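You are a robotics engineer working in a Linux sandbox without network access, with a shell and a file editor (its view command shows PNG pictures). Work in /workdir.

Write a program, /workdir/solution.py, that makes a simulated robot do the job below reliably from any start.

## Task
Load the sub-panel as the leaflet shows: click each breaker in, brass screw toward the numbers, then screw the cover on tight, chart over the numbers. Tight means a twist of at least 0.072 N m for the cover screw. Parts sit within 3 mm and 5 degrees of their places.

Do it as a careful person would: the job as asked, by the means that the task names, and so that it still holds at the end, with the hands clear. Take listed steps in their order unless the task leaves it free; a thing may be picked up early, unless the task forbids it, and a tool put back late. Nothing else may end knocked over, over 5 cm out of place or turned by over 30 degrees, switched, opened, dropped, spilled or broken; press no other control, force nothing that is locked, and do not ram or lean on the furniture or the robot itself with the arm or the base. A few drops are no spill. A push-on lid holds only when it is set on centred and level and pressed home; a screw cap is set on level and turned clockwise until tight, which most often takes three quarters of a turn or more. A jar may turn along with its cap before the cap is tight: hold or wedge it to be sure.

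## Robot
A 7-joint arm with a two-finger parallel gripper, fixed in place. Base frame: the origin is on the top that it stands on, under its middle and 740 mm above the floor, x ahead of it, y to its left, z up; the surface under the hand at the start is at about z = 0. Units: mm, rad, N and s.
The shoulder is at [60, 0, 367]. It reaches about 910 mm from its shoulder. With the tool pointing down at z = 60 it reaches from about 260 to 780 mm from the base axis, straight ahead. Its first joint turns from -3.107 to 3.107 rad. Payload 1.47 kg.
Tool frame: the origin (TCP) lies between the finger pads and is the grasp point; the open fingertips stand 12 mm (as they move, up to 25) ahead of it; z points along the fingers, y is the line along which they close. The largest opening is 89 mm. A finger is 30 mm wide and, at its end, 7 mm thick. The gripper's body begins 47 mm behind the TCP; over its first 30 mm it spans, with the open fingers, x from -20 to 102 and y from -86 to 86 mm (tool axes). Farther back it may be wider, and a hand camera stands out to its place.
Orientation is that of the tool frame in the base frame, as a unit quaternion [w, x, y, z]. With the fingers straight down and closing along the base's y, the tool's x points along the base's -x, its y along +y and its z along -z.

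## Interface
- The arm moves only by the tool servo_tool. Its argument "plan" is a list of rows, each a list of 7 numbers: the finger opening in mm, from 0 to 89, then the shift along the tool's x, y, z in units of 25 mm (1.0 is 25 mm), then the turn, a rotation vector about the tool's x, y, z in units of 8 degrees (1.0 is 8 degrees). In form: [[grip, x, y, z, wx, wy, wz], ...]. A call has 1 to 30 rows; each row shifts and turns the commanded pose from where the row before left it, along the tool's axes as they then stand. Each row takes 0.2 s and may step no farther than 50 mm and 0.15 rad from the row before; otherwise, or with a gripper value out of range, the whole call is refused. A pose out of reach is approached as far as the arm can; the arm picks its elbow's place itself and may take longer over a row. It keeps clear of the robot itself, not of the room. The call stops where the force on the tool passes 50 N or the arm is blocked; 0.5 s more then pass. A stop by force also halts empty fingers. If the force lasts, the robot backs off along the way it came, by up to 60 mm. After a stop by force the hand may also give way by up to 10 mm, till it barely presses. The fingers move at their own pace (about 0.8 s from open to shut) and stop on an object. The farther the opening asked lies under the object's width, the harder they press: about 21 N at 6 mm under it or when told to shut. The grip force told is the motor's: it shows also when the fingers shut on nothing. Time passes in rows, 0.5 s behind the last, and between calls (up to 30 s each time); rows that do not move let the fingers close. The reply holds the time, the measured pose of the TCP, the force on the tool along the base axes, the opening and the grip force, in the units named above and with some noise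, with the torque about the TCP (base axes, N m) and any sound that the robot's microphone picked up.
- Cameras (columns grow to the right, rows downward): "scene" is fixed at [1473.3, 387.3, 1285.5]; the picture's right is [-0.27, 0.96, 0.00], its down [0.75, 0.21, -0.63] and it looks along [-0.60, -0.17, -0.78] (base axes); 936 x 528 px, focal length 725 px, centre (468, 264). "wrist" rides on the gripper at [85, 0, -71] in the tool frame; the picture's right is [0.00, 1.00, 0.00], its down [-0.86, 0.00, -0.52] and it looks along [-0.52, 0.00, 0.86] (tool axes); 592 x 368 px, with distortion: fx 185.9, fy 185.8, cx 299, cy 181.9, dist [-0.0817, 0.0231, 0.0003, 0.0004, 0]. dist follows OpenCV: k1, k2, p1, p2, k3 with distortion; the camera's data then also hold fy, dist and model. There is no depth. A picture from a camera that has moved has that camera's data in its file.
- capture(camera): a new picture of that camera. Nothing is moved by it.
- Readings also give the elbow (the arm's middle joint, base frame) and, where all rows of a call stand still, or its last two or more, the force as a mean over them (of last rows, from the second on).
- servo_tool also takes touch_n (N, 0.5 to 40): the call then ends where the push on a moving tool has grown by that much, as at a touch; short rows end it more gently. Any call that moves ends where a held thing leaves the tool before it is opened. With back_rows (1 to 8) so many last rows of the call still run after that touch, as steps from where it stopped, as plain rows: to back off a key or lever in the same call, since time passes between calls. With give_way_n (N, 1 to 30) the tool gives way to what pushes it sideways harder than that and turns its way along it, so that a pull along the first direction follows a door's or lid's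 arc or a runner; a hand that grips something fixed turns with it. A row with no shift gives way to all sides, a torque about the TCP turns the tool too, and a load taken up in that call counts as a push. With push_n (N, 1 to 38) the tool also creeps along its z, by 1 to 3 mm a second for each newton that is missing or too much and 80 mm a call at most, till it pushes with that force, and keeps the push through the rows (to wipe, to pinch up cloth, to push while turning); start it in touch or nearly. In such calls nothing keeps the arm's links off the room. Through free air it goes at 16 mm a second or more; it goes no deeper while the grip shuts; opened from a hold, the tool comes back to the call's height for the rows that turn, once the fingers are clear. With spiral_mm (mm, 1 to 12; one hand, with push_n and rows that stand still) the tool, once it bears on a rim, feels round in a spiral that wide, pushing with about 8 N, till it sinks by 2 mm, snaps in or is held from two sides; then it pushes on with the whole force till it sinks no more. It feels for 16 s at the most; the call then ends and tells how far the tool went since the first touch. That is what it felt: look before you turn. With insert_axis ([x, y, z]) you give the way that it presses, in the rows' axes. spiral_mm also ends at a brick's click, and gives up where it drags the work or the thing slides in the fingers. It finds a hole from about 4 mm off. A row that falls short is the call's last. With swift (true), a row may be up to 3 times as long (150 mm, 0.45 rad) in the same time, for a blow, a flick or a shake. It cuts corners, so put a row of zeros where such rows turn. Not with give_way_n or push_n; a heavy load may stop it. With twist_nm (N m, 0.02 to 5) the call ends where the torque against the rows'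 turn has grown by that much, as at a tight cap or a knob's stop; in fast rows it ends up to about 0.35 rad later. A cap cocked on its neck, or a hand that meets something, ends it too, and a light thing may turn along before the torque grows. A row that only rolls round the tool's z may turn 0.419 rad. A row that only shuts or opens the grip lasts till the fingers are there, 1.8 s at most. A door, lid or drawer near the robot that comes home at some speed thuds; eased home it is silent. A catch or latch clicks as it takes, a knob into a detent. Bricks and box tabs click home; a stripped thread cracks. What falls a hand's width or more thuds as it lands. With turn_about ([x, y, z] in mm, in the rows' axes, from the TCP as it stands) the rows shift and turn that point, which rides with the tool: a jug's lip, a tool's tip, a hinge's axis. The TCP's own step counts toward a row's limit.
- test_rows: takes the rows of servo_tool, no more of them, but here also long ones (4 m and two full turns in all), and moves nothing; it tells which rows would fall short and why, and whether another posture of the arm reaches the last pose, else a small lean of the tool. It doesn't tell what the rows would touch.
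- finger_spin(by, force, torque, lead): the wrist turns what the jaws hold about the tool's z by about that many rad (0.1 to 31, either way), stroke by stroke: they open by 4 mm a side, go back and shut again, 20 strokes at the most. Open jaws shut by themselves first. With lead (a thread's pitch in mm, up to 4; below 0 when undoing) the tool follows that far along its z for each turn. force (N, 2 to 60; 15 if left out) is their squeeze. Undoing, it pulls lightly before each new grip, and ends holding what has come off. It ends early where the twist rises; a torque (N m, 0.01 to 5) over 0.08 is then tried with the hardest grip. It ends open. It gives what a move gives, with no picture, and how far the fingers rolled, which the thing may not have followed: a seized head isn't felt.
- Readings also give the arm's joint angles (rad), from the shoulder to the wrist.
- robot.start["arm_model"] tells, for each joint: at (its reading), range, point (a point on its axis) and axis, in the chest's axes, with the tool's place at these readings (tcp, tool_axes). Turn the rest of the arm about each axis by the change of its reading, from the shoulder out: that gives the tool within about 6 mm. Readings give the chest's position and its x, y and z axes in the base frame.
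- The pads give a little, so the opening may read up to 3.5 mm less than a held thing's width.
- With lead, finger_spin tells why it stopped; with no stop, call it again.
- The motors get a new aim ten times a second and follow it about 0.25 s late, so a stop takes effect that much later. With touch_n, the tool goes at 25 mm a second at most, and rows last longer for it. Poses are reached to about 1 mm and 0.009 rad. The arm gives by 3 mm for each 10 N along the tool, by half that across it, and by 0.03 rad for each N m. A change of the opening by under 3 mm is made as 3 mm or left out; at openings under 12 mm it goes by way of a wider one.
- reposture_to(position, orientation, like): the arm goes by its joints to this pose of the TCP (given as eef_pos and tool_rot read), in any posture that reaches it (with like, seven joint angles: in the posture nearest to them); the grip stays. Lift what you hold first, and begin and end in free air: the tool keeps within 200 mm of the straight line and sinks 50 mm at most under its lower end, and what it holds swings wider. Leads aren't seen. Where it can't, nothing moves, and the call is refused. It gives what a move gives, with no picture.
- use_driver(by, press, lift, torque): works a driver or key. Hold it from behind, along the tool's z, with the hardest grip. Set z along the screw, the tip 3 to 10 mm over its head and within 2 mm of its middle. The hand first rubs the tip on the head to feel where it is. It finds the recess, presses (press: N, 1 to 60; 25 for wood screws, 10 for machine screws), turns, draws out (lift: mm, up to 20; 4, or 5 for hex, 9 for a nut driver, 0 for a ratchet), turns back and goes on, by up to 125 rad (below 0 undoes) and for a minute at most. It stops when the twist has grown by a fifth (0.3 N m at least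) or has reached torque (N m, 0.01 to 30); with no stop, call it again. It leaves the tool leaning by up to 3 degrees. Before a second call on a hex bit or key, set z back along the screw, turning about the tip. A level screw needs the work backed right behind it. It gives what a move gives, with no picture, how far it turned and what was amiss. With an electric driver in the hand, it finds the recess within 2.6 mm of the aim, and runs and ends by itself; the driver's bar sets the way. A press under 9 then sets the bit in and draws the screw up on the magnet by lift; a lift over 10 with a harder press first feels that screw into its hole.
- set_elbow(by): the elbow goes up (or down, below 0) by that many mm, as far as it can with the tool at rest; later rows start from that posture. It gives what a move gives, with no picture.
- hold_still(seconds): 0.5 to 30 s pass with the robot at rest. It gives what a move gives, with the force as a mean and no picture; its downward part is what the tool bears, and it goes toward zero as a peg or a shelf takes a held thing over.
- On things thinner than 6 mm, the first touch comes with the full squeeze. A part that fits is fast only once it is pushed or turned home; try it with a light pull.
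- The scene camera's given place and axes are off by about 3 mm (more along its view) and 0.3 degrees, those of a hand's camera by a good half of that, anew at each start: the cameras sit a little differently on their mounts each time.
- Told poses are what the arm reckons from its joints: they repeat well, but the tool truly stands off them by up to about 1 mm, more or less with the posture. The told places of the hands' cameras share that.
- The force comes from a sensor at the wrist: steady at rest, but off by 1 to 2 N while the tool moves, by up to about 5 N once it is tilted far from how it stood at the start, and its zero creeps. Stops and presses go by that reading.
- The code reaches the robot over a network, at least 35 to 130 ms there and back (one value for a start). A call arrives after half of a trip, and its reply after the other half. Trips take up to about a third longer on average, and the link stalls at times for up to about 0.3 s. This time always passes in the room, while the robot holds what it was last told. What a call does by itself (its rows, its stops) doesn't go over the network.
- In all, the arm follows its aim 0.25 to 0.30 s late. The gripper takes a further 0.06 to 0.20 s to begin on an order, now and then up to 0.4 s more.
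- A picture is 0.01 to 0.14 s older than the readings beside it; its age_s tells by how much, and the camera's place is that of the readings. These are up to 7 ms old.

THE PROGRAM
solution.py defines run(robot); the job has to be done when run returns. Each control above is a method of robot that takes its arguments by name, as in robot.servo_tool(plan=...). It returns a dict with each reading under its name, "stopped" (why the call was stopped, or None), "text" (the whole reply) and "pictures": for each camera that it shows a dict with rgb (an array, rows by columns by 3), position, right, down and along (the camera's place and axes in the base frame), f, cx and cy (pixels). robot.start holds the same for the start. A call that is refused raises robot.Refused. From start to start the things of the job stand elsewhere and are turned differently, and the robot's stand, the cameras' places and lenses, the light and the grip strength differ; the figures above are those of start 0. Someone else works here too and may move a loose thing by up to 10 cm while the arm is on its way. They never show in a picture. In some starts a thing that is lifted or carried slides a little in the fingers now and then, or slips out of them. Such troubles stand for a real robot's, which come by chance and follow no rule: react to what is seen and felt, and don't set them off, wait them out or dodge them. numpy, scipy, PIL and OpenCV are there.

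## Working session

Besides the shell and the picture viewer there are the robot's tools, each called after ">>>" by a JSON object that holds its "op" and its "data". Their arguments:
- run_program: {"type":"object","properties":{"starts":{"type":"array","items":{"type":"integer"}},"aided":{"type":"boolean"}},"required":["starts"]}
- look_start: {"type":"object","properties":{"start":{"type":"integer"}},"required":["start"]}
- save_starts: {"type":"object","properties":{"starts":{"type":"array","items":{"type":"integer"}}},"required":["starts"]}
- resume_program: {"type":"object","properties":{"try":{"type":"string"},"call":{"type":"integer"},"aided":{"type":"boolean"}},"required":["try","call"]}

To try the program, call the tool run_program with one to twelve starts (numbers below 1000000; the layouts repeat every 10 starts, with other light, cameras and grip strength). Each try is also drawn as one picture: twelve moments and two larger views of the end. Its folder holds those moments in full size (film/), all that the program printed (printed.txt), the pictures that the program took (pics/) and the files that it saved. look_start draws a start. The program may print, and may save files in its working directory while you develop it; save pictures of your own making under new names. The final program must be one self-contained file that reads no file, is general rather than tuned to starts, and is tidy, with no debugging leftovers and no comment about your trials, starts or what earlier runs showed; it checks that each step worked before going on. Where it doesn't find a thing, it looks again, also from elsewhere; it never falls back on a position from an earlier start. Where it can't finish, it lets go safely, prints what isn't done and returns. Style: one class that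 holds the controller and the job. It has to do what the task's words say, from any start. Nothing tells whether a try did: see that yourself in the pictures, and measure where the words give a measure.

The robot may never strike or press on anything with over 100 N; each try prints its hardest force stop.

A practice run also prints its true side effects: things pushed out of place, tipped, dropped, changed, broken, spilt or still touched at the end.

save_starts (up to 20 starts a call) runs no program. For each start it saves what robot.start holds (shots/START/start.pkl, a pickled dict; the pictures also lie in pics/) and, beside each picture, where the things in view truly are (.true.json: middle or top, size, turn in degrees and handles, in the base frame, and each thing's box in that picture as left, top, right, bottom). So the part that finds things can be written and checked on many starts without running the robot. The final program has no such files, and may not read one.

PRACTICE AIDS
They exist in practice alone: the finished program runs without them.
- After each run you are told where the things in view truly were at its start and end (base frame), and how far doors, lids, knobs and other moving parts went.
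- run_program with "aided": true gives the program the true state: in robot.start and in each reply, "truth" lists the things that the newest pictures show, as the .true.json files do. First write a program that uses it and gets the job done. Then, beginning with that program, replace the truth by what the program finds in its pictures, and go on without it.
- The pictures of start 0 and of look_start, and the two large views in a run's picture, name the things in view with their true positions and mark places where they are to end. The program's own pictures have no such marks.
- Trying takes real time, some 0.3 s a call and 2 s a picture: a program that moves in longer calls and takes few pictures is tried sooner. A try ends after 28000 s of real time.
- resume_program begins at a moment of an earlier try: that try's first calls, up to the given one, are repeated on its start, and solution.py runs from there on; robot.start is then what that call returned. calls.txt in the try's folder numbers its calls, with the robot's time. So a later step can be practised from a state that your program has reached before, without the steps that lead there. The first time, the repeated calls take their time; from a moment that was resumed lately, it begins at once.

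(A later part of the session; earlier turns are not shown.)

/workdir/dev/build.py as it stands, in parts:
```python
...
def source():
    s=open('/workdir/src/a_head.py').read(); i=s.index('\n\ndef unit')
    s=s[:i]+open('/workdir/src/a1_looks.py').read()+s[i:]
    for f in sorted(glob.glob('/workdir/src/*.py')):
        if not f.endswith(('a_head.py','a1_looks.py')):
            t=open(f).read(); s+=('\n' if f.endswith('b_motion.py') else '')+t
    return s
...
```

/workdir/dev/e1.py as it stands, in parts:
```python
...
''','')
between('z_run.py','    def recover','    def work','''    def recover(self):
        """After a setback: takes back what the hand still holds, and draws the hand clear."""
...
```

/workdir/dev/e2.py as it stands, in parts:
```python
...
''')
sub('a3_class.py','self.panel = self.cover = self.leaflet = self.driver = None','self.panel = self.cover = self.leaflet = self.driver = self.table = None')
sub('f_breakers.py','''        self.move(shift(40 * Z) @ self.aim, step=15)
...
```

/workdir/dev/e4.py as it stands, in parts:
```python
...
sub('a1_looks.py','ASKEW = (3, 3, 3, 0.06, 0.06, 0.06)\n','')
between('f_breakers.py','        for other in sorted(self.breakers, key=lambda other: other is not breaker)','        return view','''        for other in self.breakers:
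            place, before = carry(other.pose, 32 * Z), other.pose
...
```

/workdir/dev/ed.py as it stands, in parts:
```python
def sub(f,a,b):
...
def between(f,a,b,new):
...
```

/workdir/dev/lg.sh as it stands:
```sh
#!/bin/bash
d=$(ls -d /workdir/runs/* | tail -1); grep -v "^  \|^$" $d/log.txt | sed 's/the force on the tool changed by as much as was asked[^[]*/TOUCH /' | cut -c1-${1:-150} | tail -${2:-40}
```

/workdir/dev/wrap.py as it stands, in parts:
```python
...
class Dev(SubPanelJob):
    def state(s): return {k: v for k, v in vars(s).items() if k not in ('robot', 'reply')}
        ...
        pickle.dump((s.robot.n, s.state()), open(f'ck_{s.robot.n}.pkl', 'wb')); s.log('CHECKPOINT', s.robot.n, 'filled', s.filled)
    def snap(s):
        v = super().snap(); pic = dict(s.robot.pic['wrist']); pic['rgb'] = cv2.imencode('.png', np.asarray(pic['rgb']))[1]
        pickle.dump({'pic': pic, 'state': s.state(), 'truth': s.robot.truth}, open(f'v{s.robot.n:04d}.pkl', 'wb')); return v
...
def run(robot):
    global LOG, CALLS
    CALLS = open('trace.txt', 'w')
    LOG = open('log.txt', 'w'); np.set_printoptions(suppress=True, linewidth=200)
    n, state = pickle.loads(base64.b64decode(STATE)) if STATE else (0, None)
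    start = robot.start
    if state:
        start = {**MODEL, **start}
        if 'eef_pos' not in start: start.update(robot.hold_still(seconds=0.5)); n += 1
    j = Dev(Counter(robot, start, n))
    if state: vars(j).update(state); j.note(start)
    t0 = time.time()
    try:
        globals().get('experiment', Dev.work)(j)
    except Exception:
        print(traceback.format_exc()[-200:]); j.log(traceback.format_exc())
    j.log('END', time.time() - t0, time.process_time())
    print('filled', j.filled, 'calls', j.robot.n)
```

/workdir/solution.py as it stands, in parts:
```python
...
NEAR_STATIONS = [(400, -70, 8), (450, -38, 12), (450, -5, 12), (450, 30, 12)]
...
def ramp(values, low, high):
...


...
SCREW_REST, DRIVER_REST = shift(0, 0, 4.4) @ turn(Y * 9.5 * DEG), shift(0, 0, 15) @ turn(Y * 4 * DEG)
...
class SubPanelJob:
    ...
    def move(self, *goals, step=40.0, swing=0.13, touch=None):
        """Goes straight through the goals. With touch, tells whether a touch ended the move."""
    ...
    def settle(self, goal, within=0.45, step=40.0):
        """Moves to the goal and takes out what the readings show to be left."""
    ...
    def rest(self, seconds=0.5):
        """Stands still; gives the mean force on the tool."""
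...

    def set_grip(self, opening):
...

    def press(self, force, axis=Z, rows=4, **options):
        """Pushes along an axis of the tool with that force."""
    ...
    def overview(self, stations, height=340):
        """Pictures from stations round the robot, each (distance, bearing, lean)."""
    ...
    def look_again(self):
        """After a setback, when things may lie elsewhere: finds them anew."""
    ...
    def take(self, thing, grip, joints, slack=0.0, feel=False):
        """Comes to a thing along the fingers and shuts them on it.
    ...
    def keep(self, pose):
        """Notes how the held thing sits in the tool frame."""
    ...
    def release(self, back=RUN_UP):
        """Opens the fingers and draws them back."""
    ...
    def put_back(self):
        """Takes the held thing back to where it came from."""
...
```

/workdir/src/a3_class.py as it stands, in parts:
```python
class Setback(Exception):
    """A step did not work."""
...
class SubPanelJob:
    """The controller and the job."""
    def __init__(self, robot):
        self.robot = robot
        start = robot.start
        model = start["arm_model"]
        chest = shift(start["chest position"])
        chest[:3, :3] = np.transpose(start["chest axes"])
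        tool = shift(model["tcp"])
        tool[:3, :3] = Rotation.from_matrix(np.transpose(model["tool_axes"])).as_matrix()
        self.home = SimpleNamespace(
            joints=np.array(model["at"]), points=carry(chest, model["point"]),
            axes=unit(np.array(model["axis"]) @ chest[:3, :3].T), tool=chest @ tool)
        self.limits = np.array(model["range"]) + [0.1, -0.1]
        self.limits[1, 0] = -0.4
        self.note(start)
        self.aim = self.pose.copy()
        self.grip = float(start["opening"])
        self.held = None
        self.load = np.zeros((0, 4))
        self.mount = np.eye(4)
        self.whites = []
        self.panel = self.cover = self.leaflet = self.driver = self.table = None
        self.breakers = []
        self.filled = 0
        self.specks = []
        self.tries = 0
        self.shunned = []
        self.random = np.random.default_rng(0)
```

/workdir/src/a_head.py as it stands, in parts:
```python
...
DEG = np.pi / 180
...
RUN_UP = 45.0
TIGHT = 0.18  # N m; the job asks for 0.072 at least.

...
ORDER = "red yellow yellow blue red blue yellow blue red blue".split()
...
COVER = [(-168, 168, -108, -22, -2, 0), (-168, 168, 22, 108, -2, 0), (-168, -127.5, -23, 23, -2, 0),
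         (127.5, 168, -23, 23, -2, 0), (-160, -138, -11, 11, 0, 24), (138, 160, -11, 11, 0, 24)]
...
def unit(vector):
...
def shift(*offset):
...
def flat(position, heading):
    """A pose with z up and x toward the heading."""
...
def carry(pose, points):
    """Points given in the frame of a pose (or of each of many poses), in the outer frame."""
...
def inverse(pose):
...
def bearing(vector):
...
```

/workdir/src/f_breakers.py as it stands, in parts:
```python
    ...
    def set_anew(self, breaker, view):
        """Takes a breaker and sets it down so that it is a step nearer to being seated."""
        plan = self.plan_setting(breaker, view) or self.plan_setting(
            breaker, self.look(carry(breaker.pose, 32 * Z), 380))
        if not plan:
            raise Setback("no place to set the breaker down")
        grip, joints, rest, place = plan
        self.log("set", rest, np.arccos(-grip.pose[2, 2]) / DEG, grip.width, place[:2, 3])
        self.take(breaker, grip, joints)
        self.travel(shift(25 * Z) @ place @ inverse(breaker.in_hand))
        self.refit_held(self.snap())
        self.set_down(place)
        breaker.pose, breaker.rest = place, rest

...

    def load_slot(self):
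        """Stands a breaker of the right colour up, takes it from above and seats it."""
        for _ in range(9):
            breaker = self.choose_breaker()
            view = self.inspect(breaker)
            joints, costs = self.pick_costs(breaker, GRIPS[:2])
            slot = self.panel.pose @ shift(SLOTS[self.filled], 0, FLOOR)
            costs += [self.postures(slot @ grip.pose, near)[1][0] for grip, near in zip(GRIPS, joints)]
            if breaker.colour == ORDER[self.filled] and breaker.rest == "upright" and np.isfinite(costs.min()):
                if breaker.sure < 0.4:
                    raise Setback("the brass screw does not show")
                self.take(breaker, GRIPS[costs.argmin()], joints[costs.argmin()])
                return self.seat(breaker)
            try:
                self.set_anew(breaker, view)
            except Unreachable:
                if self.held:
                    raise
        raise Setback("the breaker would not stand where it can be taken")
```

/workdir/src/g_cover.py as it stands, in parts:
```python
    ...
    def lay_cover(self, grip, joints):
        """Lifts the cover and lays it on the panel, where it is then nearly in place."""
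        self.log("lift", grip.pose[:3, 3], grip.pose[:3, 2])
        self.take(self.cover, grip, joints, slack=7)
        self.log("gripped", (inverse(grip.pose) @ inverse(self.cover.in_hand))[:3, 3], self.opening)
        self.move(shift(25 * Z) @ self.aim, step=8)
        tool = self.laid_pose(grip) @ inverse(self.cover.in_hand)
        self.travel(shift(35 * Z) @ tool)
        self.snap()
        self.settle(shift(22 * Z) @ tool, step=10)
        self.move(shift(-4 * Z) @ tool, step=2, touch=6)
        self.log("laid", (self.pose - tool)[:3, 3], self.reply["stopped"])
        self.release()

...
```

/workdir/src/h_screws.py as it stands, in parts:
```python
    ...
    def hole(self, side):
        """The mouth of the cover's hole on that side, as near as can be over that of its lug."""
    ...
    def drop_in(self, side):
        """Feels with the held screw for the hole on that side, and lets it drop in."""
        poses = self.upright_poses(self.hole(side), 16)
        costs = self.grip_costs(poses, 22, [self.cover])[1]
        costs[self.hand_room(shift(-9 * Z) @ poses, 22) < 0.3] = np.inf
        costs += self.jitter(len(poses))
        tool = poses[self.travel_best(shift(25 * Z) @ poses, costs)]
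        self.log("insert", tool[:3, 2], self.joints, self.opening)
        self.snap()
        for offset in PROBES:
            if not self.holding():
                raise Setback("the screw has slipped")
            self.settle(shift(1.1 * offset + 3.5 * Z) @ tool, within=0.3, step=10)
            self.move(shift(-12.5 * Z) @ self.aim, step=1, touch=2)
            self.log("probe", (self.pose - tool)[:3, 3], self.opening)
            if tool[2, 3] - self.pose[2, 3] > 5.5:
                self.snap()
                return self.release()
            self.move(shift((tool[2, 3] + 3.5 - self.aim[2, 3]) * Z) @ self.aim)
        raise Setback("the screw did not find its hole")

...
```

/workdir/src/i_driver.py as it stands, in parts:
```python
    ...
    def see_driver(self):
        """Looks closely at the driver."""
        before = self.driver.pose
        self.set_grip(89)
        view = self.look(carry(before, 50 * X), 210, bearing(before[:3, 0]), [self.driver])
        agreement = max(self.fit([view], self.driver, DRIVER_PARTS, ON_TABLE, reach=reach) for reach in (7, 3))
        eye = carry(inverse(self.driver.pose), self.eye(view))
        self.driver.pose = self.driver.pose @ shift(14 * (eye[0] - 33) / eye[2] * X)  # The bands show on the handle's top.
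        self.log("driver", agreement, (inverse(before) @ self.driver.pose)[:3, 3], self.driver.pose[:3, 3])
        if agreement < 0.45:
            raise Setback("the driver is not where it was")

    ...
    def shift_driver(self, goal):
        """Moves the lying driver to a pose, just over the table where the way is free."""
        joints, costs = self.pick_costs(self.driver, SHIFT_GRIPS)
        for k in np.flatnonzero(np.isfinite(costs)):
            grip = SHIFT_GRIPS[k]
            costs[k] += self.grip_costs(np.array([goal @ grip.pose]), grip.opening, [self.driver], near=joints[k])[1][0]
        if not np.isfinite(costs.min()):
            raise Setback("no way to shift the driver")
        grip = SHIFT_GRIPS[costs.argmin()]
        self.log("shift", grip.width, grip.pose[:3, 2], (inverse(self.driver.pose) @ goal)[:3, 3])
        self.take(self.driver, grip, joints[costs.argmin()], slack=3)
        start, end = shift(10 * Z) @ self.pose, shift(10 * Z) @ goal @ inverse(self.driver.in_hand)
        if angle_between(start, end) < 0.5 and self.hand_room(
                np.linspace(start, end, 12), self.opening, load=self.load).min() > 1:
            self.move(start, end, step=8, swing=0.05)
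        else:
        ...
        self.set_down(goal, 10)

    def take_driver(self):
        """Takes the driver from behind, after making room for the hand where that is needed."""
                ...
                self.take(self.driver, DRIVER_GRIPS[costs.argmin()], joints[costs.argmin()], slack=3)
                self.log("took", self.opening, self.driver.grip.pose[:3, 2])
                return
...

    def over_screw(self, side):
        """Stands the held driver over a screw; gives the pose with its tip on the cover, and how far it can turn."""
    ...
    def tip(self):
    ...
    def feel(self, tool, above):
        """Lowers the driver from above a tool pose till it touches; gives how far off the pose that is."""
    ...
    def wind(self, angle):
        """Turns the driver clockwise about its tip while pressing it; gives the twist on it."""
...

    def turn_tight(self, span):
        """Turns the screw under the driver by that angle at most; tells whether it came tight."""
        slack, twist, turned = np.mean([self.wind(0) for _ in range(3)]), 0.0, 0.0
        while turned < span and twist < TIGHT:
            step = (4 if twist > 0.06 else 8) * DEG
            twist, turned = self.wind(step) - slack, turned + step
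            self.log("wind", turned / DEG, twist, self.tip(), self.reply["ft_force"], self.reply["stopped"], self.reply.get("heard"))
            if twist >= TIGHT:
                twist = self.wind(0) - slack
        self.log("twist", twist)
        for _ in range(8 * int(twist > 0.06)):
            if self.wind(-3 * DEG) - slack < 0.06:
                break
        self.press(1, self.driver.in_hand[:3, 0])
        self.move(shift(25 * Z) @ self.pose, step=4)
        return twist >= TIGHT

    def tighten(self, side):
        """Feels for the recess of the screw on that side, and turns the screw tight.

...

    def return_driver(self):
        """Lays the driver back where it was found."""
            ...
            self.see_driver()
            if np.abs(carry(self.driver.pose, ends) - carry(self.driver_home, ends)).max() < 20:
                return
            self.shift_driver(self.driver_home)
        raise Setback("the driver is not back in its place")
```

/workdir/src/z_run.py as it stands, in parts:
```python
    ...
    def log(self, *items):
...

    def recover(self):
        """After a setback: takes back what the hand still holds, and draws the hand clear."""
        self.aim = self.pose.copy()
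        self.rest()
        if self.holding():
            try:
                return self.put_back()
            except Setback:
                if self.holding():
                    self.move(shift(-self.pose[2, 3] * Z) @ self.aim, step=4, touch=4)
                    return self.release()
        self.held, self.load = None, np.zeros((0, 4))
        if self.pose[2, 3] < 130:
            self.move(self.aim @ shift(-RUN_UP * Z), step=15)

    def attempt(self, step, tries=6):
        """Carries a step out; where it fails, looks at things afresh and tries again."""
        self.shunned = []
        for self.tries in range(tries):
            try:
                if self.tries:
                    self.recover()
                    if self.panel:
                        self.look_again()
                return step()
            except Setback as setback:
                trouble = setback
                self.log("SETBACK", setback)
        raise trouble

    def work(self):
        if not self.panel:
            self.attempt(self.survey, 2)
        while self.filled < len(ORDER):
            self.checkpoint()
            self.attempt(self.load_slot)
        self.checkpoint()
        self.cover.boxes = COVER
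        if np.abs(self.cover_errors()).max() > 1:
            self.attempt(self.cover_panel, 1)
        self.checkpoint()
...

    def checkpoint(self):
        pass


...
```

```bash
cd /workdir/dev; ./lg.sh 130 90
```

```text
1059 t1771 head 6.25
1062 t1774 grip 8.7 [-0.1  1.8  0.4]
1064 t1850 spin 16.9 8 the twist at the wrist rose to the torque asked for [-1.43  0.73  0.55]
1071 t1859 head 4.05
1075 t1864 driver 0.78 [ 0.07  0.21 -0.38] [ 635.9  -155.81   14.62]
1078 t1870 shift 33.5 [ 0.07  0.34 -0.94] [-196.     58.79  -13.32]
1090 t1887 carry True 20.0 20 0.0 0.81 63.05
1100 t1902 driver 0.75 [ 0.1  -0.34 -0.35] [ 444.59 -228.7    15.44]
1109 t1915 took 33.1 [ 0.9   0.   -0.44]
1109 t1915 CHECKPOINT 1109 filled 10
1110 t1918 carry True 80.0 41 0.0 0.07 250.54
1121 t1935 touch [0. 0.] [ 0.28 -0.85  2.5 ]
1125 t1939 wind 8.0 0.02 [539.9   85.27  69.29] [-0.1  0.3  7.7] None None
1126 t1940 wind 16.0 -0.0 [540.64  86.24  69.15] [0.1 0.7 8.6] None None
1127 t1942 wind 24.0 0.03 [541.1   85.66  69.04] [0.5 0.3 8.8] None None
1128 t1943 wind 32.0 0.0 [541.69  85.97  69.17] [0.9 0.5 8.9] None None
1129 t1944 wind 40.0 0.04 [541.76  85.49  69.11] [0.6 0.2 8.4] None None
1130 t1946 wind 48.0 0.02 [542.37  84.77  69.13] [1.7 0.2 8.5] None None
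1131 t1947 wind 56.0 0.03 [542.82  84.59  69.28] [ 1.3 -0.3  8.5] None None
1132 t1949 wind 64.0 0.05 [542.88  84.14  69.  ] [ 2.5 -1.   5.9] None None
1133 t1950 wind 72.0 0.07 [542.7   83.4   69.17] [ 2.2 -0.9  7.9] None None
1134 t1951 wind 76.0 0.07 [542.69  83.21  69.37] [ 1.3 -0.8  8.5] None None
1135 t1952 wind 80.0 0.08 [542.28  83.05  69.4 ] [ 1.7 -0.9  8.7] None None
1136 t1953 wind 84.0 0.07 [542.12  82.83  69.02] [ 1.4 -1.3  8.7] None None
1137 t1954 wind 88.0 0.09 [542.06  82.63  69.22] [ 1.4 -1.3  8.5] None None
1138 t1955 wind 92.0 0.09 [542.03  82.33  69.29] [ 1.9 -1.2  6.8] None None
1139 t1956 wind 96.0 0.1 [542.06  82.59  69.02] [ 1.4 -1.6  9.2] None None
1140 t1957 wind 100.0 0.11 [541.29  82.16  69.16] [ 1.4 -1.7  7.8] None None
1141 t1958 wind 104.0 0.09 [541.03  82.28  68.83] [ 0.8 -1.3  9.3] None None
1142 t1959 wind 108.0 0.11 [540.76  82.14  69.12] [ 0.6 -1.4  7.6] None None
1143 t1960 wind 112.0 0.12 [540.53  82.01  68.88] [ 0.1 -1.5  7.9] None None
1144 t1961 wind 116.0 0.12 [540.38  82.21  68.89] [ 0.9 -1.4  7.5] None None
1145 t1962 wind 120.0 0.14 [540.22  82.4   69.13] [ 0.5 -1.2  7.4] None None
1146 t1963 wind 124.0 0.14 [540.02  82.46  68.98] [ 0.6 -1.2  7.9] None None
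1147 t1964 wind 128.0 0.15 [539.96  82.42  69.03] [-0.1 -1.3  8.1] None None
1148 t1964 wind 132.0 0.19 [539.72  82.38  68.98] [-0.1 -1.5  7.8] None None
1150 t1966 wind 136.0 0.21 [539.16  82.86  68.89] [-0.2 -1.5  9.3] None None
1151 t1967 twist 0.19
1157 t1974 carry True 0.0 20 0.0 1.54 259.39
1162 t1987 touch [0. 0.] [0.39 0.35 4.  ]
1164 t1990 touch [-0.75  1.  ] [0.47 0.17 4.1 ]
1166 t1993 touch [0.   1.25] [ 0.15 -1.25  4.2 ]
1168 t1996 touch [0.75 1.  ] [0.04 0.42 4.3 ]
1170 t1999 touch [0.75 1.25] [-0.17  0.58  4.1 ]
1172 t2002 touch [0.5 1.5] [-0.54 -0.77  4.1 ]
1174 t2005 touch [1.5  1.25] [0.51 0.9  2.2 ]
1178 t2009 wind 8.0 0.05 [671.42 -49.15  69.08] [-0.5  1.   8.8] None None
1179 t2010 wind 16.0 0.1 [671.01 -49.92  69.12] [-0.6  0.6  8.6] None None
1180 t2011 wind 20.0 0.11 [670.95 -50.11  69.14] [-0.6  0.5  7.4] None None
1181 t2012 wind 24.0 0.19 [671.02 -50.02  69.28] [-2.1  0.6  7.2] None None
1183 t2014 wind 28.0 0.23 [670.98 -50.13  69.28] [-1.4  0.8  8. ] None None
1185 t2016 wind 32.0 0.21 [670.82 -50.24  69.29] [-1.3  0.9  7.8] None None
1187 t2017 wind 36.0 0.25 [670.76 -50.22  69.3 ] [-1.7  0.7  9.4] None None
1189 t2019 wind 40.0 0.28 [670.52 -49.99  69.2 ] [-1.3  0.9  8.2] None None
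1191 t2021 wind 44.0 0.29 [670.29 -49.62  69.1 ] [-1.7  1.1  7.9] None None
1192 t2022 twist 0.19
1195 t2026 carry True 0.0 50 32.0 0.01 247.1
1213 t2048 driver 0.58 [-3.67  1.32  0.1 ] [ 440.71 -227.7    18.97]
1213 t2048 shift 33.5 [ 0.07  0.34 -0.94] [206.33  24.69  10.78]
1223 t2064 carry True 20.0 19 0.0 0.8 62.76
1233 t2077 driver 0.68 [2.78 1.18 0.19] [ 637.3  -152.88   18.86]
1233 t2077 END 159.43 7.93
```

```bash
cd /workdir/dev; cat > /tmp/e.py <<'E'
from ed import *
sub('a_head.py','TIGHT = 0.18','TIGHT = 0.16')
between('i_driver.py','    def turn_tight','    def tighten','''    def turn_tight(self, span):
        """Turns the screw under the driver by that angle at most; tells whether it came tight."""
        slack, twists, turned = np.mean([self.wind(0) for _ in range(3)]), [0.0], 0.0
        while turned < span and min(twists[-2:]) < TIGHT:
            step = (4 if twists[-1] > 0.09 else 8) * DEG
            twists.append(self.wind(step) - slack)
            turned += step
        self.log("twists", turned / DEG, twists, self.tip(), self.reply.get("heard"))
        for _ in range(8 * int(twists[-1] > 0.06)):
            if self.wind(-3 * DEG) - slack < 0.06:
                break
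        self.press(1, self.driver.in_hand[:3, 0])
        self.move(shift(25 * Z) @ self.pose, step=4)
        return min(twists[-2:]) >= TIGHT

''')
between('i_driver.py','    def tighten','    def return_driver','''    def find_recess(self, side, tool):
        """Feels with the driver for the recess of the screw on that side, and leaves the tip in it.

        Each touch tells cover, head or recess by its height; that narrows down where the screw is.
        """
        level = self.feel(shift(-25 * side * self.panel.pose[:3, 1]) @ tool, 14)[2]
        tool = shift(level * Z) @ tool
        grid = np.array(list(product(np.arange(-16, 16.1, 0.25), np.arange(-7, 7.1, 0.25))))
        odds = np.exp(-(grid ** 2).sum(axis=1) / 5) + 0.03 * np.exp(-((grid / [9, 3]) ** 2).sum(axis=1))
        places = grid @ [unit(np.cross(tool[:3, 1], Z)), tool[:3, 1] * [1, 1, 0]]
        for count in range(45):
            touch = self.feel(shift(places[odds.argmax()]) @ tool, 8)
            apart = np.linalg.norm((places - touch)[:, :2], axis=1)
            cover, head = ramp(apart, 5, 6.8), ramp(apart, 0.5, 1.7) * (1 - ramp(apart, 4.8, 6))
            odds *= 0.03 + (cover if touch[2] < 0.8 else head if touch[2] > 3.3 else 0.4 * (1 - cover - head))
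            odds /= odds.sum()
            if 0.8 <= touch[2] <= 3.3 and odds[apart < 2].sum() > 0.3:
                self.log("recess", count, level, touch)
                error = (self.hole(side) - self.tip()) * [1, 1, 0] - level * Z
                return self.keep(inverse(self.pose) @ shift(error) @ self.pose @ self.driver.in_hand)
        raise Setback("the driver did not find the screw's recess")

    def tighten(self, side):
        """Turns the screw on that side tight with the driver."""
        if not self.held:
            self.take_driver()
        for _ in range(6):
            tool, span = self.over_screw(side)
            self.find_recess(side, tool)
            if self.turn_tight(span):
                return
        raise Setback("the screw does not come tight")

''')
between('i_driver.py','        before = self.driver.pose\n','        view =','''        self.driver.pose = before = flat(self.driver.pose[:3, 3] * [1, 1, 0], bearing(self.driver.pose[:3, 0])) @ DRIVER_REST
        self.set_grip(89)
''')
sub('i_driver.py','''        self.take(self.driver, grip, joints[costs.argmin()], slack=3)
''','''        self.take(self.driver, grip, joints[costs.argmin()], slack=3)
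        self.driver_places.append(self.driver.origin)
''')
sub('i_driver.py','''                self.log("took"''','''                self.driver_places.append(self.driver.origin)
                self.log("took"''')
sub('i_driver.py','carry(self.driver_home, ends)','carry(self.driver_places[0], ends)')
sub('i_driver.py','self.shift_driver(self.driver_home)','self.shift_driver(self.driver_places[0])')
sub('a3_class.py','        self.specks = []\n','        self.specks = []\n        self.driver_places = []\n')
sub('f_breakers.py','''    def load_slot(self):
        """Stands a breaker of the right colour up, takes it from above and seats it."""
        for _ in range(9):
''','''    def load_slot(self, number):
        """Stands a breaker of the right colour up, takes it from above and seats it."""
        for _ in range(9):
            if self.filled >= number:
                return None
''')
sub('g_cover.py','        self.snap()\n        self.settle(shift(22','        self.settle(shift(22')
sub('h_screws.py','        self.snap()\n        for offset','        for offset')
sub('h_screws.py','                self.snap()\n','')
between('z_run.py','    def recover',None,'''    def recover(self):
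        """After a setback: takes back what the hand still holds, and draws the hand clear."""
        self.aim = self.pose.copy()
        self.rest()
        if self.held and self.opening > 2:
            try:
                return self.put_back()
            except Setback:
                if self.held and self.opening > 2:
                    self.move(shift(-self.pose[2, 3] * Z) @ self.aim, step=4, touch=4)
                    return self.release()
        if self.held:
            self.held.pose = self.pose @ self.held.in_hand
        self.held, self.load = None, np.zeros((0, 4))
        if self.pose[2, 3] < 130:
            self.move(self.aim @ shift(-RUN_UP * Z), step=15)

    def attempt(self, step, *arguments):
        """Carries a step out; where it fails, looks at things afresh and tries again."""
        self.shunned = []
        for self.tries in range(6):
            try:
                if self.tries:
                    self.recover()
                    if self.table is not None:
                        self.look_again()
                return step(*arguments)
            except (Setback, self.robot.Refused) as setback:
                trouble = setback
                self.log("SETBACK", setback)
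        raise Setback(trouble)

    def withdraw(self):
        """Lets go of whatever is held and takes the hand up, clear of everything."""
        self.tries = 0
        for step in (self.recover, lambda: self.overview(NEAR_STATIONS[1:2])):
            try:
                step()
            except (Setback, self.robot.Refused) as setback:
                print(f"While withdrawing the hand: {setback}.")

    def work(self):
        """Does the job step by step, and tells what is left undone if a step cannot be done."""
        sides = {"upper": 1, "lower": -1}
        steps = [("find the things", self.survey)]
        steps += [(f"click breaker {number} in", self.load_slot, number) for number in range(1, len(ORDER) + 1)]
        steps += [("lay the cover on", self.cover_panel)]
        steps += [(f"{verb} the {name} screw", step, side) for (verb, step), (name, side) in product(
            (("start", self.start_screw), ("run down", self.run_down), ("tighten", self.tighten)), sides.items())]
        steps += [("put the driver back", self.return_driver)]
        for count, (_, *step) in enumerate(steps):
            if count < self.checkpoint(count): continue
            try:
                self.attempt(*step)
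            except Setback as setback:
                print(f"Stopped, as {setback}. Not done: {'; '.join(name for name, *_ in steps[count:])}.")
                break
        else:
            print("The sub-panel is loaded and its cover is screwed on tight.")
        self.withdraw()


def run(robot):
    SubPanelJob(robot).work()
''')
s=open('wrap.py').read()
a=s.index('    def checkpoint'); b=s.index('    def snap')
s=s[:a]+'''    def checkpoint(s, count=None):
        if count is not None:
            if count < getattr(s, 'stage', s.filled + 1 if s.panel else 0): return 99
            s.stage = count
        pickle.dump((s.robot.n, s.state()), open(f'ck_{s.robot.n}.pkl', 'wb')); s.log('CHECKPOINT', s.robot.n, 'stage', count); return 0
'''+s[b:]
s=s.replace("    t0 = time.time()\n","    if j.cover: j.cover.boxes = COVER\n    t0 = time.time()\n")
open('wrap.py','w').write(s)
E
PYTHONPATH=. python3 /tmp/e.py; python3 build.py; python3 -m pyflakes ../solution.py 2>&1 | head
```

```text
python3.13: No module named pyflakes
```

>>> {"op": "run_program", "data": {"starts": [50,51,52,53,54,55,56,57,58,59], "aided": true}}

```text
start 50: the program ran to its end; ended at 3021 s after 1785 calls; force stops 4, the hardest at 50 N; side effects: none; picture: runs/031_start50/film.png
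truly, at the start (base frame, mm): grey sub-panel middle [605.0, 89.0, 33.0], turned 45.0 degrees; sub-panel cover middle [741.0, 437.0, 29.0], turned 119.0 degrees; twenty amp breaker middle [294.0, -316.0, 12.0], turned -46.0 degrees; ground fault breaker middle [362.0, -12.0, 12.0], turned 56.0 degrees; ground fault breaker middle [339.0, 141.0, 12.0], turned 40.0 degrees; fifteen amp breaker middle [460.0, 206.0, 12.0], turned 157.0 degrees; twenty amp breaker middle [530.0, -163.0, 12.0], turned 58.0 degrees; fifteen amp breaker middle [357.0, -209.0, 12.0], turned -41.0 degrees; ground fault breaker middle [185.0, -74.0, 37.0], turned -30.0 degrees; fifteen amp breaker middle [268.0, 62.0, 12.0], turned 53.0 degrees; twenty amp breaker middle [463.0, -264.0, 12.0], turned 166.0 degrees; fifteen amp breaker middle [343.0, -111.0, 37.0], turned 43.0 degrees; cover screw middle [436.0, -345.0, 4.0], turned -75.0 degrees; cover screw middle [408.0, 82.0, 4.0], turned 0.0 degrees; cross screwdriver middle [727.0, -30.0, 15.0], turned 51.0 degrees
truly, at the end (base frame, mm): grey sub-panel middle [605.0, 88.0, 33.0], turned 45.0 degrees; sub-panel cover middle [605.0, 89.0, 79.0], turned 45.0 degrees; twenty amp breaker middle [668.0, 151.0, 53.0], turned 45.0 degrees; ground fault breaker middle [560.0, 44.0, 53.0], turned 45.0 degrees; ground fault breaker middle [632.0, 115.0, 53.0], turned 45.0 degrees; fifteen amp breaker middle [650.0, 133.0, 53.0], turned 45.0 degrees; twenty amp breaker middle [596.0, 79.0, 53.0], turned 45.0 degrees; fifteen amp breaker middle [614.0, 97.0, 53.0], turned 45.0 degrees; ground fault breaker middle [542.0, 26.0, 54.0], turned 44.0 degrees; fifteen amp breaker middle [686.0, 169.0, 53.0], turned 45.0 degrees; twenty amp breaker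 middle [524.0, 8.0, 54.0], turned 44.0 degrees; fifteen amp breaker middle [578.0, 62.0, 52.0], turned 45.0 degrees; cover screw middle [670.0, 23.0, 63.0], turned -175.0 degrees
The sub-panel is loaded and its cover is screwed on tight.
filled 10 calls 1784

start 51: the program ran to its end; ended at 3105 s after 2008 calls; force stops 0; side effects: none; picture: runs/031_start51/film.png
truly, at the start (base frame, mm): grey sub-panel middle [576.0, 122.0, 33.0], turned 45.0 degrees; sub-panel cover middle [741.0, 464.0, 29.0], turned 154.0 degrees; twenty amp breaker middle [301.0, -309.0, 12.0], turned 114.0 degrees; ground fault breaker middle [335.0, 136.0, 12.0], turned -14.0 degrees; ground fault breaker middle [459.0, -141.0, 12.0], turned -6.0 degrees; fifteen amp breaker middle [295.0, 29.0, 12.0], turned -134.0 degrees; twenty amp breaker middle [294.0, -142.0, 12.0], turned -121.0 degrees; fifteen amp breaker middle [501.0, -211.0, 12.0], turned -21.0 degrees; ground fault breaker middle [379.0, -45.0, 12.0], turned 98.0 degrees; fifteen amp breaker middle [407.0, 221.0, 12.0], turned -42.0 degrees; twenty amp breaker middle [434.0, -279.0, 12.0], turned 157.0 degrees; fifteen amp breaker middle [207.0, -191.0, 12.0], turned -160.0 degrees; cover screw middle [260.0, -248.0, 4.0], turned -46.0 degrees
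truly, at the end (base frame, mm): grey sub-panel middle [576.0, 122.0, 33.0], turned 45.0 degrees; sub-panel cover middle [576.0, 122.0, 88.0], turned 45.0 degrees; twenty amp breaker middle [496.0, 40.0, 54.0], turned 44.0 degrees; ground fault breaker middle [602.0, 148.0, 53.0], turned 45.0 degrees; ground fault breaker middle [531.0, 77.0, 53.0], turned 45.0 degrees; fifteen amp breaker middle [548.0, 95.0, 53.0], turned 45.0 degrees; twenty amp breaker middle [567.0, 113.0, 53.0], turned 45.0 degrees; fifteen amp breaker middle [657.0, 202.0, 53.0], turned 45.0 degrees; ground fault breaker middle [513.0, 59.0, 53.0], turned 45.0 degrees; fifteen amp breaker middle [621.0, 166.0, 53.0], turned 45.0 degrees; twenty amp breaker middle [639.0, 184.0, 53.0], turned 45.0 degrees; fifteen amp breaker middle [585.0, 131.0, 53.0], turned 45.0 degrees
Stopped, as the cover does not lie true. Not done: lay the cover on; start the upper screw; start the lower screw; run down the upper screw; run down the lower screw; tighten the upper screw; tighten the lower screw; put the driver back.
filled 10 calls 2006

start 52: the program ran to its end; ended at 1651 s after 1158 calls; force stops 0; side effects: none; picture: runs/031_start52/film.png
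truly, at the start (base frame, mm): grey sub-panel middle [534.0, -184.0, 33.0], turned 95.0 degrees; sub-panel cover middle [895.0, -140.0, 26.0], turned -66.0 degrees; twenty amp breaker middle [3.0, -406.0, 12.0], turned 94.0 degrees; ground fault breaker middle [131.0, -453.0, 12.0], turned -86.0 degrees; ground fault breaker middle [331.0, -164.0, 12.0], turned -37.0 degrees; fifteen amp breaker middle [201.0, -141.0, 37.0], turned 0.0 degrees; twenty amp breaker middle [196.0, -43.0, 12.0], turned 3.0 degrees; fifteen amp breaker middle [217.0, -337.0, 12.0], turned 174.0 degrees; ground fault breaker middle [211.0, -234.0, 12.0], turned 177.0 degrees; fifteen amp breaker middle [331.0, -282.0, 12.0], turned 125.0 degrees; twenty amp breaker middle [107.0, -329.0, 37.0], turned 91.0 degrees; fifteen amp breaker middle [295.0, -401.0, 12.0], turned 2.0 degrees; cover screw middle [76.0, -205.0, 4.0], turned -54.0 degrees; cover screw middle [29.0, -321.0, 4.0], turned 131.0 degrees
truly, at the end (base frame, mm): grey sub-panel middle [535.0, -184.0, 33.0], turned 95.0 degrees; sub-panel cover middle [535.0, -184.0, 79.0], turned 95.0 degrees; twenty amp breaker middle [536.0, -197.0, 53.0], turned 95.0 degrees; ground fault breaker middle [540.0, -248.0, 53.0], turned 95.0 degrees; ground fault breaker middle [531.0, -146.0, 54.0], turned 95.0 degrees; fifteen amp breaker middle [538.0, -222.0, 53.0], turned 95.0 degrees; twenty amp breaker middle [527.0, -96.0, 54.0], turned 95.0 degrees; fifteen amp breaker middle [529.0, -121.0, 54.0], turned 95.0 degrees; ground fault breaker middle [542.0, -273.0, 53.0], turned 95.0 degrees; fifteen amp breaker middle [524.0, -70.0, 54.0], turned 94.0 degrees; twenty amp breaker middle [544.0, -298.0, 53.0], turned 94.0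 degrees; fifteen amp breaker middle [534.0, -172.0, 53.0], turned 95.0 degrees; cross screwdriver middle [473.0, -404.0, 15.0], turned 7.0 degrees
Stopped, as no screw is in sight. Not done: start the lower screw; run down the upper screw; run down the lower screw; tighten the upper screw; tighten the lower screw; put the driver back.
filled 10 calls 1157

start 53: the program ran to its end; ended at 2183 s after 1240 calls; force stops 0; side effects: none; picture: runs/031_start53/film.png
truly, at the start (base frame, mm): grey sub-panel middle [605.0, 18.0, 33.0], turned 45.0 degrees; sub-panel cover middle [812.0, 270.0, 29.0], turned -58.0 degrees; twenty amp breaker middle [510.0, -275.0, 12.0], turned -71.0 degrees; ground fault breaker middle [326.0, -431.0, 12.0], turned -120.0 degrees; ground fault breaker middle [354.0, -70.0, 12.0], turned -60.0 degrees; fifteen amp breaker middle [216.0, -258.0, 37.0], turned 130.0 degrees; twenty amp breaker middle [440.0, 138.0, 12.0], turned 77.0 degrees; fifteen amp breaker middle [289.0, -316.0, 12.0], turned -51.0 degrees; ground fault breaker middle [444.0, -151.0, 12.0], turned -24.0 degrees; fifteen amp breaker middle [339.0, 62.0, 12.0], turned 105.0 degrees; twenty amp breaker middle [450.0, -382.0, 12.0], turned -84.0 degrees; fifteen amp breaker middle [326.0, -214.0, 12.0], turned -38.0 degrees; cover screw middle [360.0, -275.0, 4.0], turned 46.0 degrees; cover screw middle [397.0, 5.0, 4.0], turned -72.0 degrees
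truly, at the end (base frame, mm): grey sub-panel middle [605.0, 18.0, 33.0], turned 45.0 degrees; sub-panel cover middle [605.0, 18.0, 79.0], turned 45.0 degrees; twenty amp breaker middle [524.0, -63.0, 53.0], turned 45.0 degrees; ground fault breaker middle [542.0, -45.0, 53.0], turned 45.0 degrees; ground fault breaker middle [560.0, -28.0, 53.0], turned 45.0 degrees; fifteen amp breaker middle [578.0, -9.0, 53.0], turned 45.0 degrees; twenty amp breaker middle [668.0, 81.0, 53.0], turned 45.0 degrees; fifteen amp breaker middle [650.0, 63.0, 53.0], turned 45.0 degrees; ground fault breaker middle [632.0, 45.0, 53.0], turned 45.0 degrees; fifteen amp breaker middle [614.0, 27.0, 53.0], turned 45.0 degrees; twenty amp breaker middle [596.0, 8.0, 53.0], turned 45.0 degrees; fifteen amp breaker middle [685.0, 98.0, 53.0], turned 45.0 degrees; cover screw middle [670.0, -47.0, 63.0], turned -144.0 degrees
The sub-panel is loaded and its cover is screwed on tight.
filled 10 calls 1240

start 54: the program ran to its end; ended at 2166 s after 1451 calls; force stops 0; side effects: none; picture: runs/031_start54/film.png
truly, at the start (base frame, mm): grey sub-panel middle [573.0, 119.0, 33.0], turned 44.0 degrees; sub-panel cover middle [756.0, 476.0, 29.0], turned 44.0 degrees; twenty amp breaker middle [357.0, -172.0, 12.0], turned -21.0 degrees; ground fault breaker middle [260.0, 35.0, 12.0], turned -55.0 degrees; ground fault breaker middle [213.0, -181.0, 12.0], turned 135.0 degrees; fifteen amp breaker middle [545.0, -181.0, 12.0], turned 171.0 degrees; twenty amp breaker middle [465.0, -92.0, 12.0], turned -134.0 degrees; fifteen amp breaker middle [437.0, -143.0, 37.0], turned 43.0 degrees; ground fault breaker middle [472.0, 278.0, 12.0], turned 179.0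 degrees; fifteen amp breaker middle [380.0, -20.0, 12.0], turned -93.0 degrees; twenty amp breaker middle [256.0, -293.0, 12.0], turned 67.0 degrees; fifteen amp breaker middle [295.0, -83.0, 12.0], turned -115.0 degrees; cover screw middle [320.0, -161.0, 4.0], turned 163.0 degrees; cover screw middle [323.0, 156.0, 4.0], turned -24.0 degrees; cross screwdriver middle [699.0, 13.0, 15.0], turned 55.0 degrees
truly, at the end (base frame, mm): grey sub-panel middle [574.0, 119.0, 33.0], turned 44.0 degrees; sub-panel cover middle [574.0, 118.0, 84.0], turned 43.0 degrees; twenty amp breaker middle [565.0, 110.0, 53.0], turned 44.0 degrees; ground fault breaker middle [528.0, 75.0, 53.0], turned 43.0 degrees; ground fault breaker middle [510.0, 57.0, 53.0], turned 44.0 degrees; fifteen amp breaker middle [583.0, 127.0, 53.0], turned 44.0 degrees; twenty amp breaker middle [639.0, 180.0, 53.0], turned 44.0 degrees; fifteen amp breaker middle [547.0, 92.0, 53.0], turned 44.0 degrees; ground fault breaker middle [602.0, 145.0, 53.0], turned 44.0 degrees; fifteen amp breaker middle [656.0, 199.0, 58.0], turned 44.0 degrees; twenty amp breaker middle [492.0, 40.0, 53.0], turned 44.0 degrees; fifteen amp breaker middle [620.0, 162.0, 53.0], turned 44.0 degrees; cover screw middle [320.0, -161.0, 4.0], turned 163.0 degrees
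Stopped, as the cover does not lie true. Not done: lay the cover on; start the upper screw; start the lower screw; run down the upper screw; run down the lower screw; tighten the upper screw; tighten the lower screw; put the driver back.
filled 10 calls 1450

start 55: the program ran to its end; ended at 2466 s after 1429 calls; force stops 0; side effects: subpanel driver on the floor; picture: runs/031_start55/film.png
truly, at the start (base frame, mm): grey sub-panel middle [605.0, 18.0, 33.0], turned 45.0 degrees; sub-panel cover middle [749.0, 326.0, 29.0], turned -46.0 degrees; twenty amp breaker middle [352.0, -429.0, 12.0], turned -29.0 degrees; ground fault breaker middle [348.0, -80.0, 12.0], turned 35.0 degrees; ground fault breaker middle [523.0, -220.0, 12.0], turned -58.0 degrees; fifteen amp breaker middle [365.0, 57.0, 12.0], turned -159.0 degrees; twenty amp breaker middle [473.0, -348.0, 12.0], turned -48.0 degrees; fifteen amp breaker middle [281.0, -356.0, 12.0], turned 49.0 degrees; ground fault breaker middle [564.0, 250.0, 12.0], turned 46.0 degrees; fifteen amp breaker middle [489.0, 187.0, 12.0], turned 54.0 degrees; twenty amp breaker middle [429.0, -272.0, 12.0], turned 132.0 degrees; fifteen amp breaker middle [349.0, -242.0, 12.0], turned 121.0 degrees; cover screw middle [413.0, 87.0, 4.0], turned -174.0 degrees; cross screwdriver middle [682.0, -121.0, 15.0], turned 38.0 degrees
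truly, at the end (base frame, mm): grey sub-panel middle [610.0, -41.0, 33.0], turned 30.0 degrees; sub-panel cover middle [610.0, -41.0, 79.0], turned 30.0 degrees; twenty amp breaker middle [511.0, -98.0, 53.0], turned 30.0 degrees; ground fault breaker middle [533.0, -85.0, 53.0], turned 30.0 degrees; ground fault breaker middle [642.0, -22.0, 53.0], turned 30.0 degrees; fifteen amp breaker middle [709.0, 16.0, 53.0], turned 30.0 degrees; twenty amp breaker middle [599.0, -47.0, 53.0], turned 30.0 degrees; fifteen amp breaker middle [577.0, -60.0, 53.0], turned 30.0 degrees; ground fault breaker middle [555.0, -73.0, 53.0], turned 30.0 degrees; fifteen amp breaker middle [621.0, -35.0, 53.0], turned 30.0 degrees; twenty amp breaker middle [687.0, 4.0, 53.0], turned 30.0 degrees; fifteen amp breaker middle [665.0, -9.0, 53.0], turned 30.0 degrees; cover screw middle [656.0, -121.0, 63.0], turned 149.0 degrees
Stopped, as the driver is not where it was. Not done: put the driver back.
filled 10 calls 1428

start 56: the program ran to its end; ended at 1205 s after 778 calls; force stops 0; side effects: none; picture: runs/031_start56/film.png
truly, at the start (base frame, mm): grey sub-panel middle [603.0, 31.0, 33.0], turned 43.0 degrees; sub-panel cover middle [792.0, 365.0, 29.0], turned 153.0 degrees; twenty amp breaker middle [512.0, -278.0, 12.0], turned 16.0 degrees; ground fault breaker middle [246.0, -252.0, 12.0], turned 144.0 degrees; ground fault breaker middle [477.0, -163.0, 37.0], turned 119.0 degrees; fifteen amp breaker middle [338.0, 26.0, 12.0], turned 94.0 degrees; twenty amp breaker middle [349.0, -464.0, 12.0], turned 53.0 degrees; fifteen amp breaker middle [417.0, -108.0, 12.0], turned 35.0 degrees; ground fault breaker middle [503.0, 195.0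, 12.0], turned -75.0 degrees; fifteen amp breaker middle [217.0, -49.0, 12.0], turned -95.0 degrees; twenty amp breaker middle [444.0, -358.0, 12.0], turned -11.0 degrees; fifteen amp breaker middle [390.0, -231.0, 12.0], turned 121.0 degrees; cover screw middle [325.0, -375.0, 4.0], turned 61.0 degrees; cover screw middle [314.0, -174.0, 4.0], turned 130.0 degrees; cross screwdriver middle [700.0, -116.0, 15.0], turned 59.0 degrees; leaflet middle [320.0, 269.0, 133.0], turned 41.0 degrees
truly, at the end (base frame, mm): grey sub-panel middle [603.0, 31.0, 33.0], turned 43.0 degrees; sub-panel cover middle [603.0, 31.0, 79.0], turned 43.0 degrees; twenty amp breaker middle [668.0, 92.0, 53.0], turned 43.0 degrees; ground fault breaker middle [557.0, -12.0, 53.0], turned 43.0 degrees; ground fault breaker middle [538.0, -29.0, 53.0], turned 43.0 degrees; fifteen amp breaker middle [612.0, 40.0, 52.0], turned 43.0 degrees; twenty amp breaker middle [594.0, 22.0, 53.0], turned 43.0 degrees; fifteen amp breaker middle [650.0, 74.0, 53.0], turned 43.0 degrees; ground fault breaker middle [631.0, 57.0, 53.0], turned 43.0 degrees; fifteen amp breaker middle [687.0, 109.0, 53.0], turned 43.0 degrees; twenty amp breaker middle [520.0, -47.0, 53.0], turned 43.0 degrees; fifteen amp breaker middle [575.0, 5.0, 53.0], turned 43.0 degrees; cover screw middle [541.0, 98.0, 68.0], turned 89.0 degrees
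Stopped, as the arm was stopped: stopped in row 3: the arm was blocked (hand on something outside); the commanded pose is now the measured one. Not done: start the lower screw; run down the upper screw; run down the lower screw; tighten the upper screw; tighten the lower screw; put the driver back.
While withdrawing the hand: the arm was stopped: stopped in row 3: the arm was blocked (hand on something outside); the commanded pose is now the measured one.
filled 10 calls 777

start 57: the program ran to its end; ended at 1286 s after 828 calls; force stops 0; side effects: none; picture: runs/031_start57/film.png
truly, at the start (base frame, mm): grey sub-panel middle [600.0, 30.0, 33.0], turned 42.0 degrees; sub-panel cover middle [833.0, 232.0, 29.0], turned 131.0 degrees; twenty amp breaker middle [439.0, -351.0, 12.0], turned 99.0 degrees; ground fault breaker middle [294.0, -276.0, 37.0], turned 50.0 degrees; ground fault breaker middle [547.0, -203.0, 37.0], turned 52.0 degrees; fifteen amp breaker middle [442.0, -145.0, 12.0], turned 36.0 degrees; twenty amp breaker middle [279.0, 20.0, 12.0], turned 52.0 degrees; fifteen amp breaker middle [472.0, -249.0, 37.0], turned 43.0 degrees; ground fault breaker middle [531.0, 241.0, 12.0], turned -11.0 degrees; fifteen amp breaker middle [263.0, -323.0, 12.0], turned 52.0 degrees; twenty amp breaker middle [538.0, -301.0, 12.0], turned 13.0 degrees; fifteen amp breaker middle [346.0, -197.0, 12.0], turned -85.0 degrees; cover screw middle [413.0, 58.0, 4.0], turned -159.0 degrees; cover screw middle [333.0, -363.0, 4.0], turned -164.0 degrees; leaflet middle [305.0, 271.0, 133.0], turned 46.0 degrees; cross screwdriver middle [673.0, -111.0, 15.0], turned 42.0 degrees
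truly, at the end (base frame, mm): grey sub-panel middle [600.0, 30.0, 33.0], turned 42.0 degrees; sub-panel cover middle [600.0, 30.0, 79.0], turned 42.0 degrees; twenty amp breaker middle [516.0, -47.0, 53.0], turned 42.0 degrees; ground fault breaker middle [553.0, -13.0, 53.0], turned 42.0 degrees; ground fault breaker middle [534.0, -30.0, 53.0], turned 42.0 degrees; fifteen amp breaker middle [685.0, 107.0, 53.0], turned 42.0 degrees; twenty amp breaker middle [666.0, 90.0, 53.0], turned 42.0 degrees; fifteen amp breaker middle [572.0, 4.0, 53.0], turned 42.0 degrees; ground fault breaker middle [628.0, 56.0, 53.0], turned 43.0 degrees; fifteen amp breaker middle [610.0, 39.0, 53.0], turned 42.0 degrees; twenty amp breaker middle [591.0, 21.0, 53.0], turned 42.0 degrees; fifteen amp breaker middle [647.0, 73.0, 53.0], turned 42.0 degrees; cover screw middle [538.0, 98.0, 68.0], turned 77.0 degrees; cover screw middle [333.0, -363.0, 4.0], turned -164.0 degrees; cross screwdriver middle [673.0, -111.0, 15.0], turned 42.0 degrees
Stopped, as the arm was stopped: stopped in row 2: the arm was blocked (hand on something outside); the commanded pose is now the measured one. Not done: start the lower screw; run down the upper screw; run down the lower screw; tighten the upper screw; tighten the lower screw; put the driver back.
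While withdrawing the hand: the arm was stopped: stopped in row 3: the arm was blocked (hand on something outside); the commanded pose is now the measured one.
filled 10 calls 825

start 58: the program ran to its end; ended at 862 s after 547 calls; force stops 0; side effects: none; picture: runs/031_start58/film.png
truly, at the start (base frame, mm): grey sub-panel middle [614.0, 119.0, 33.0], turned -44.0 degrees; sub-panel cover middle [817.0, 369.0, 28.0], turned -69.0 degrees; twenty amp breaker middle [360.0, -431.0, 12.0], turned 105.0 degrees; ground fault breaker middle [576.0, -258.0, 12.0], turned -72.0 degrees; ground fault breaker middle [343.0, -240.0, 12.0], turned -86.0 degrees; fifteen amp breaker middle [292.0, -51.0, 37.0], turned 24.0 degrees; twenty amp breaker middle [447.0, -358.0, 12.0], turned 43.0 degrees; fifteen amp breaker middle [511.0, -253.0, 12.0], turned 107.0 degrees; ground fault breaker middle [248.0, -330.0, 12.0], turned -123.0 degrees; fifteen amp breaker middle [425.0, -138.0, 12.0], turned 16.0 degrees; twenty amp breaker middle [568.0, -82.0, 12.0], turned -42.0 degrees; fifteen amp breaker middle [474.0, 6.0, 12.0], turned 76.0 degrees; cover screw middle [345.0, 104.0, 4.0], turned -150.0 degrees; cover screw middle [532.0, -163.0, 3.0], turned 178.0 degrees; cross screwdriver middle [700.0, -100.0, 15.0], turned 41.0 degrees; leaflet middle [291.0, 239.0, 133.0], turned 49.0 degrees
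truly, at the end (base frame, mm): grey sub-panel middle [615.0, 119.0, 33.0], turned -44.0 degrees; sub-panel cover middle [817.0, 369.0, 28.0], turned -69.0 degrees; twenty amp breaker middle [605.0, 127.0, 53.0], turned -44.0 degrees; ground fault breaker middle [642.0, 92.0, 53.0], turned -44.0 degrees; ground fault breaker middle [550.0, 180.0, 53.0], turned -44.0 degrees; fifteen amp breaker middle [587.0, 145.0, 53.0], turned -44.0 degrees; twenty amp breaker middle [532.0, 198.0, 53.0], turned -44.0 degrees; fifteen amp breaker middle [660.0, 75.0, 53.0], turned -44.0 degrees; ground fault breaker middle [569.0, 163.0, 53.0], turned -44.0 degrees; fifteen amp breaker middle [424.0, -138.0, 12.0], turned 5.0 degrees; twenty amp breaker middle [499.0, -170.0, 25.0], turned -162.0 degrees; fifteen amp breaker middle [624.0, 110.0, 53.0], turned -44.0 degrees
Stopped, as a breaker is not where it was. Not done: click breaker 9 in; click breaker 10 in; lay the cover on; start the upper screw; start the lower screw; run down the upper screw; run down the lower screw; tighten the upper screw; tighten the lower screw; put the driver back.
filled 8 calls 546

start 59: the program ran to its end; ended at 2095 s after 1160 calls; force stops 0; side effects: none; picture: runs/031_start59/film.png
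truly, at the start (base frame, mm): grey sub-panel middle [534.0, 88.0, 33.0], turned 45.0 degrees; sub-panel cover middle [795.0, 377.0, 26.0], turned 123.0 degrees; twenty amp breaker middle [278.0, -340.0, 12.0], turned -122.0 degrees; ground fault breaker middle [128.0, -190.0, 12.0], turned -123.0 degrees; ground fault breaker middle [518.0, -191.0, 12.0], turned 81.0 degrees; fifteen amp breaker middle [305.0, -200.0, 12.0], turned -133.0 degrees; twenty amp breaker middle [298.0, -41.0, 12.0], turned -81.0 degrees; fifteen amp breaker middle [339.0, 128.0, 12.0], turned -48.0 degrees; ground fault breaker middle [195.0, 42.0, 12.0], turned -98.0 degrees; fifteen amp breaker middle [452.0, 252.0, 12.0], turned 133.0 degrees; twenty amp breaker middle [431.0, -264.0, 12.0], turned 112.0 degrees; fifteen amp breaker middle [398.0, -104.0, 12.0], turned 147.0 degrees; cover screw middle [391.0, -201.0, 4.0], turned 32.0 degrees; leaflet middle [311.0, 388.0, 133.0], turned 42.0 degrees
truly, at the end (base frame, mm): grey sub-panel middle [534.0, 88.0, 33.0], turned 45.0 degrees; sub-panel cover middle [534.0, 88.0, 79.0], turned 45.0 degrees; twenty amp breaker middle [453.0, 8.0, 53.0], turned 45.0 degrees; ground fault breaker middle [489.0, 44.0, 53.0], turned 45.0 degrees; ground fault breaker middle [471.0, 26.0, 53.0], turned 45.0 degrees; fifteen amp breaker middle [507.0, 61.0, 53.0], turned 45.0 degrees; twenty amp breaker middle [597.0, 151.0, 53.0], turned 45.0 degrees; fifteen amp breaker middle [543.0, 97.0, 53.0], turned 45.0 degrees; ground fault breaker middle [561.0, 115.0, 53.0], turned 45.0 degrees; fifteen amp breaker middle [579.0, 133.0, 53.0], turned 45.0 degrees; twenty amp breaker middle [525.0, 79.0, 53.0], turned 45.0 degrees; fifteen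 amp breaker middle [615.0, 169.0, 53.0], turned 45.0 degrees
The sub-panel is loaded and its cover is screwed on tight.
filled 10 calls 1159
```

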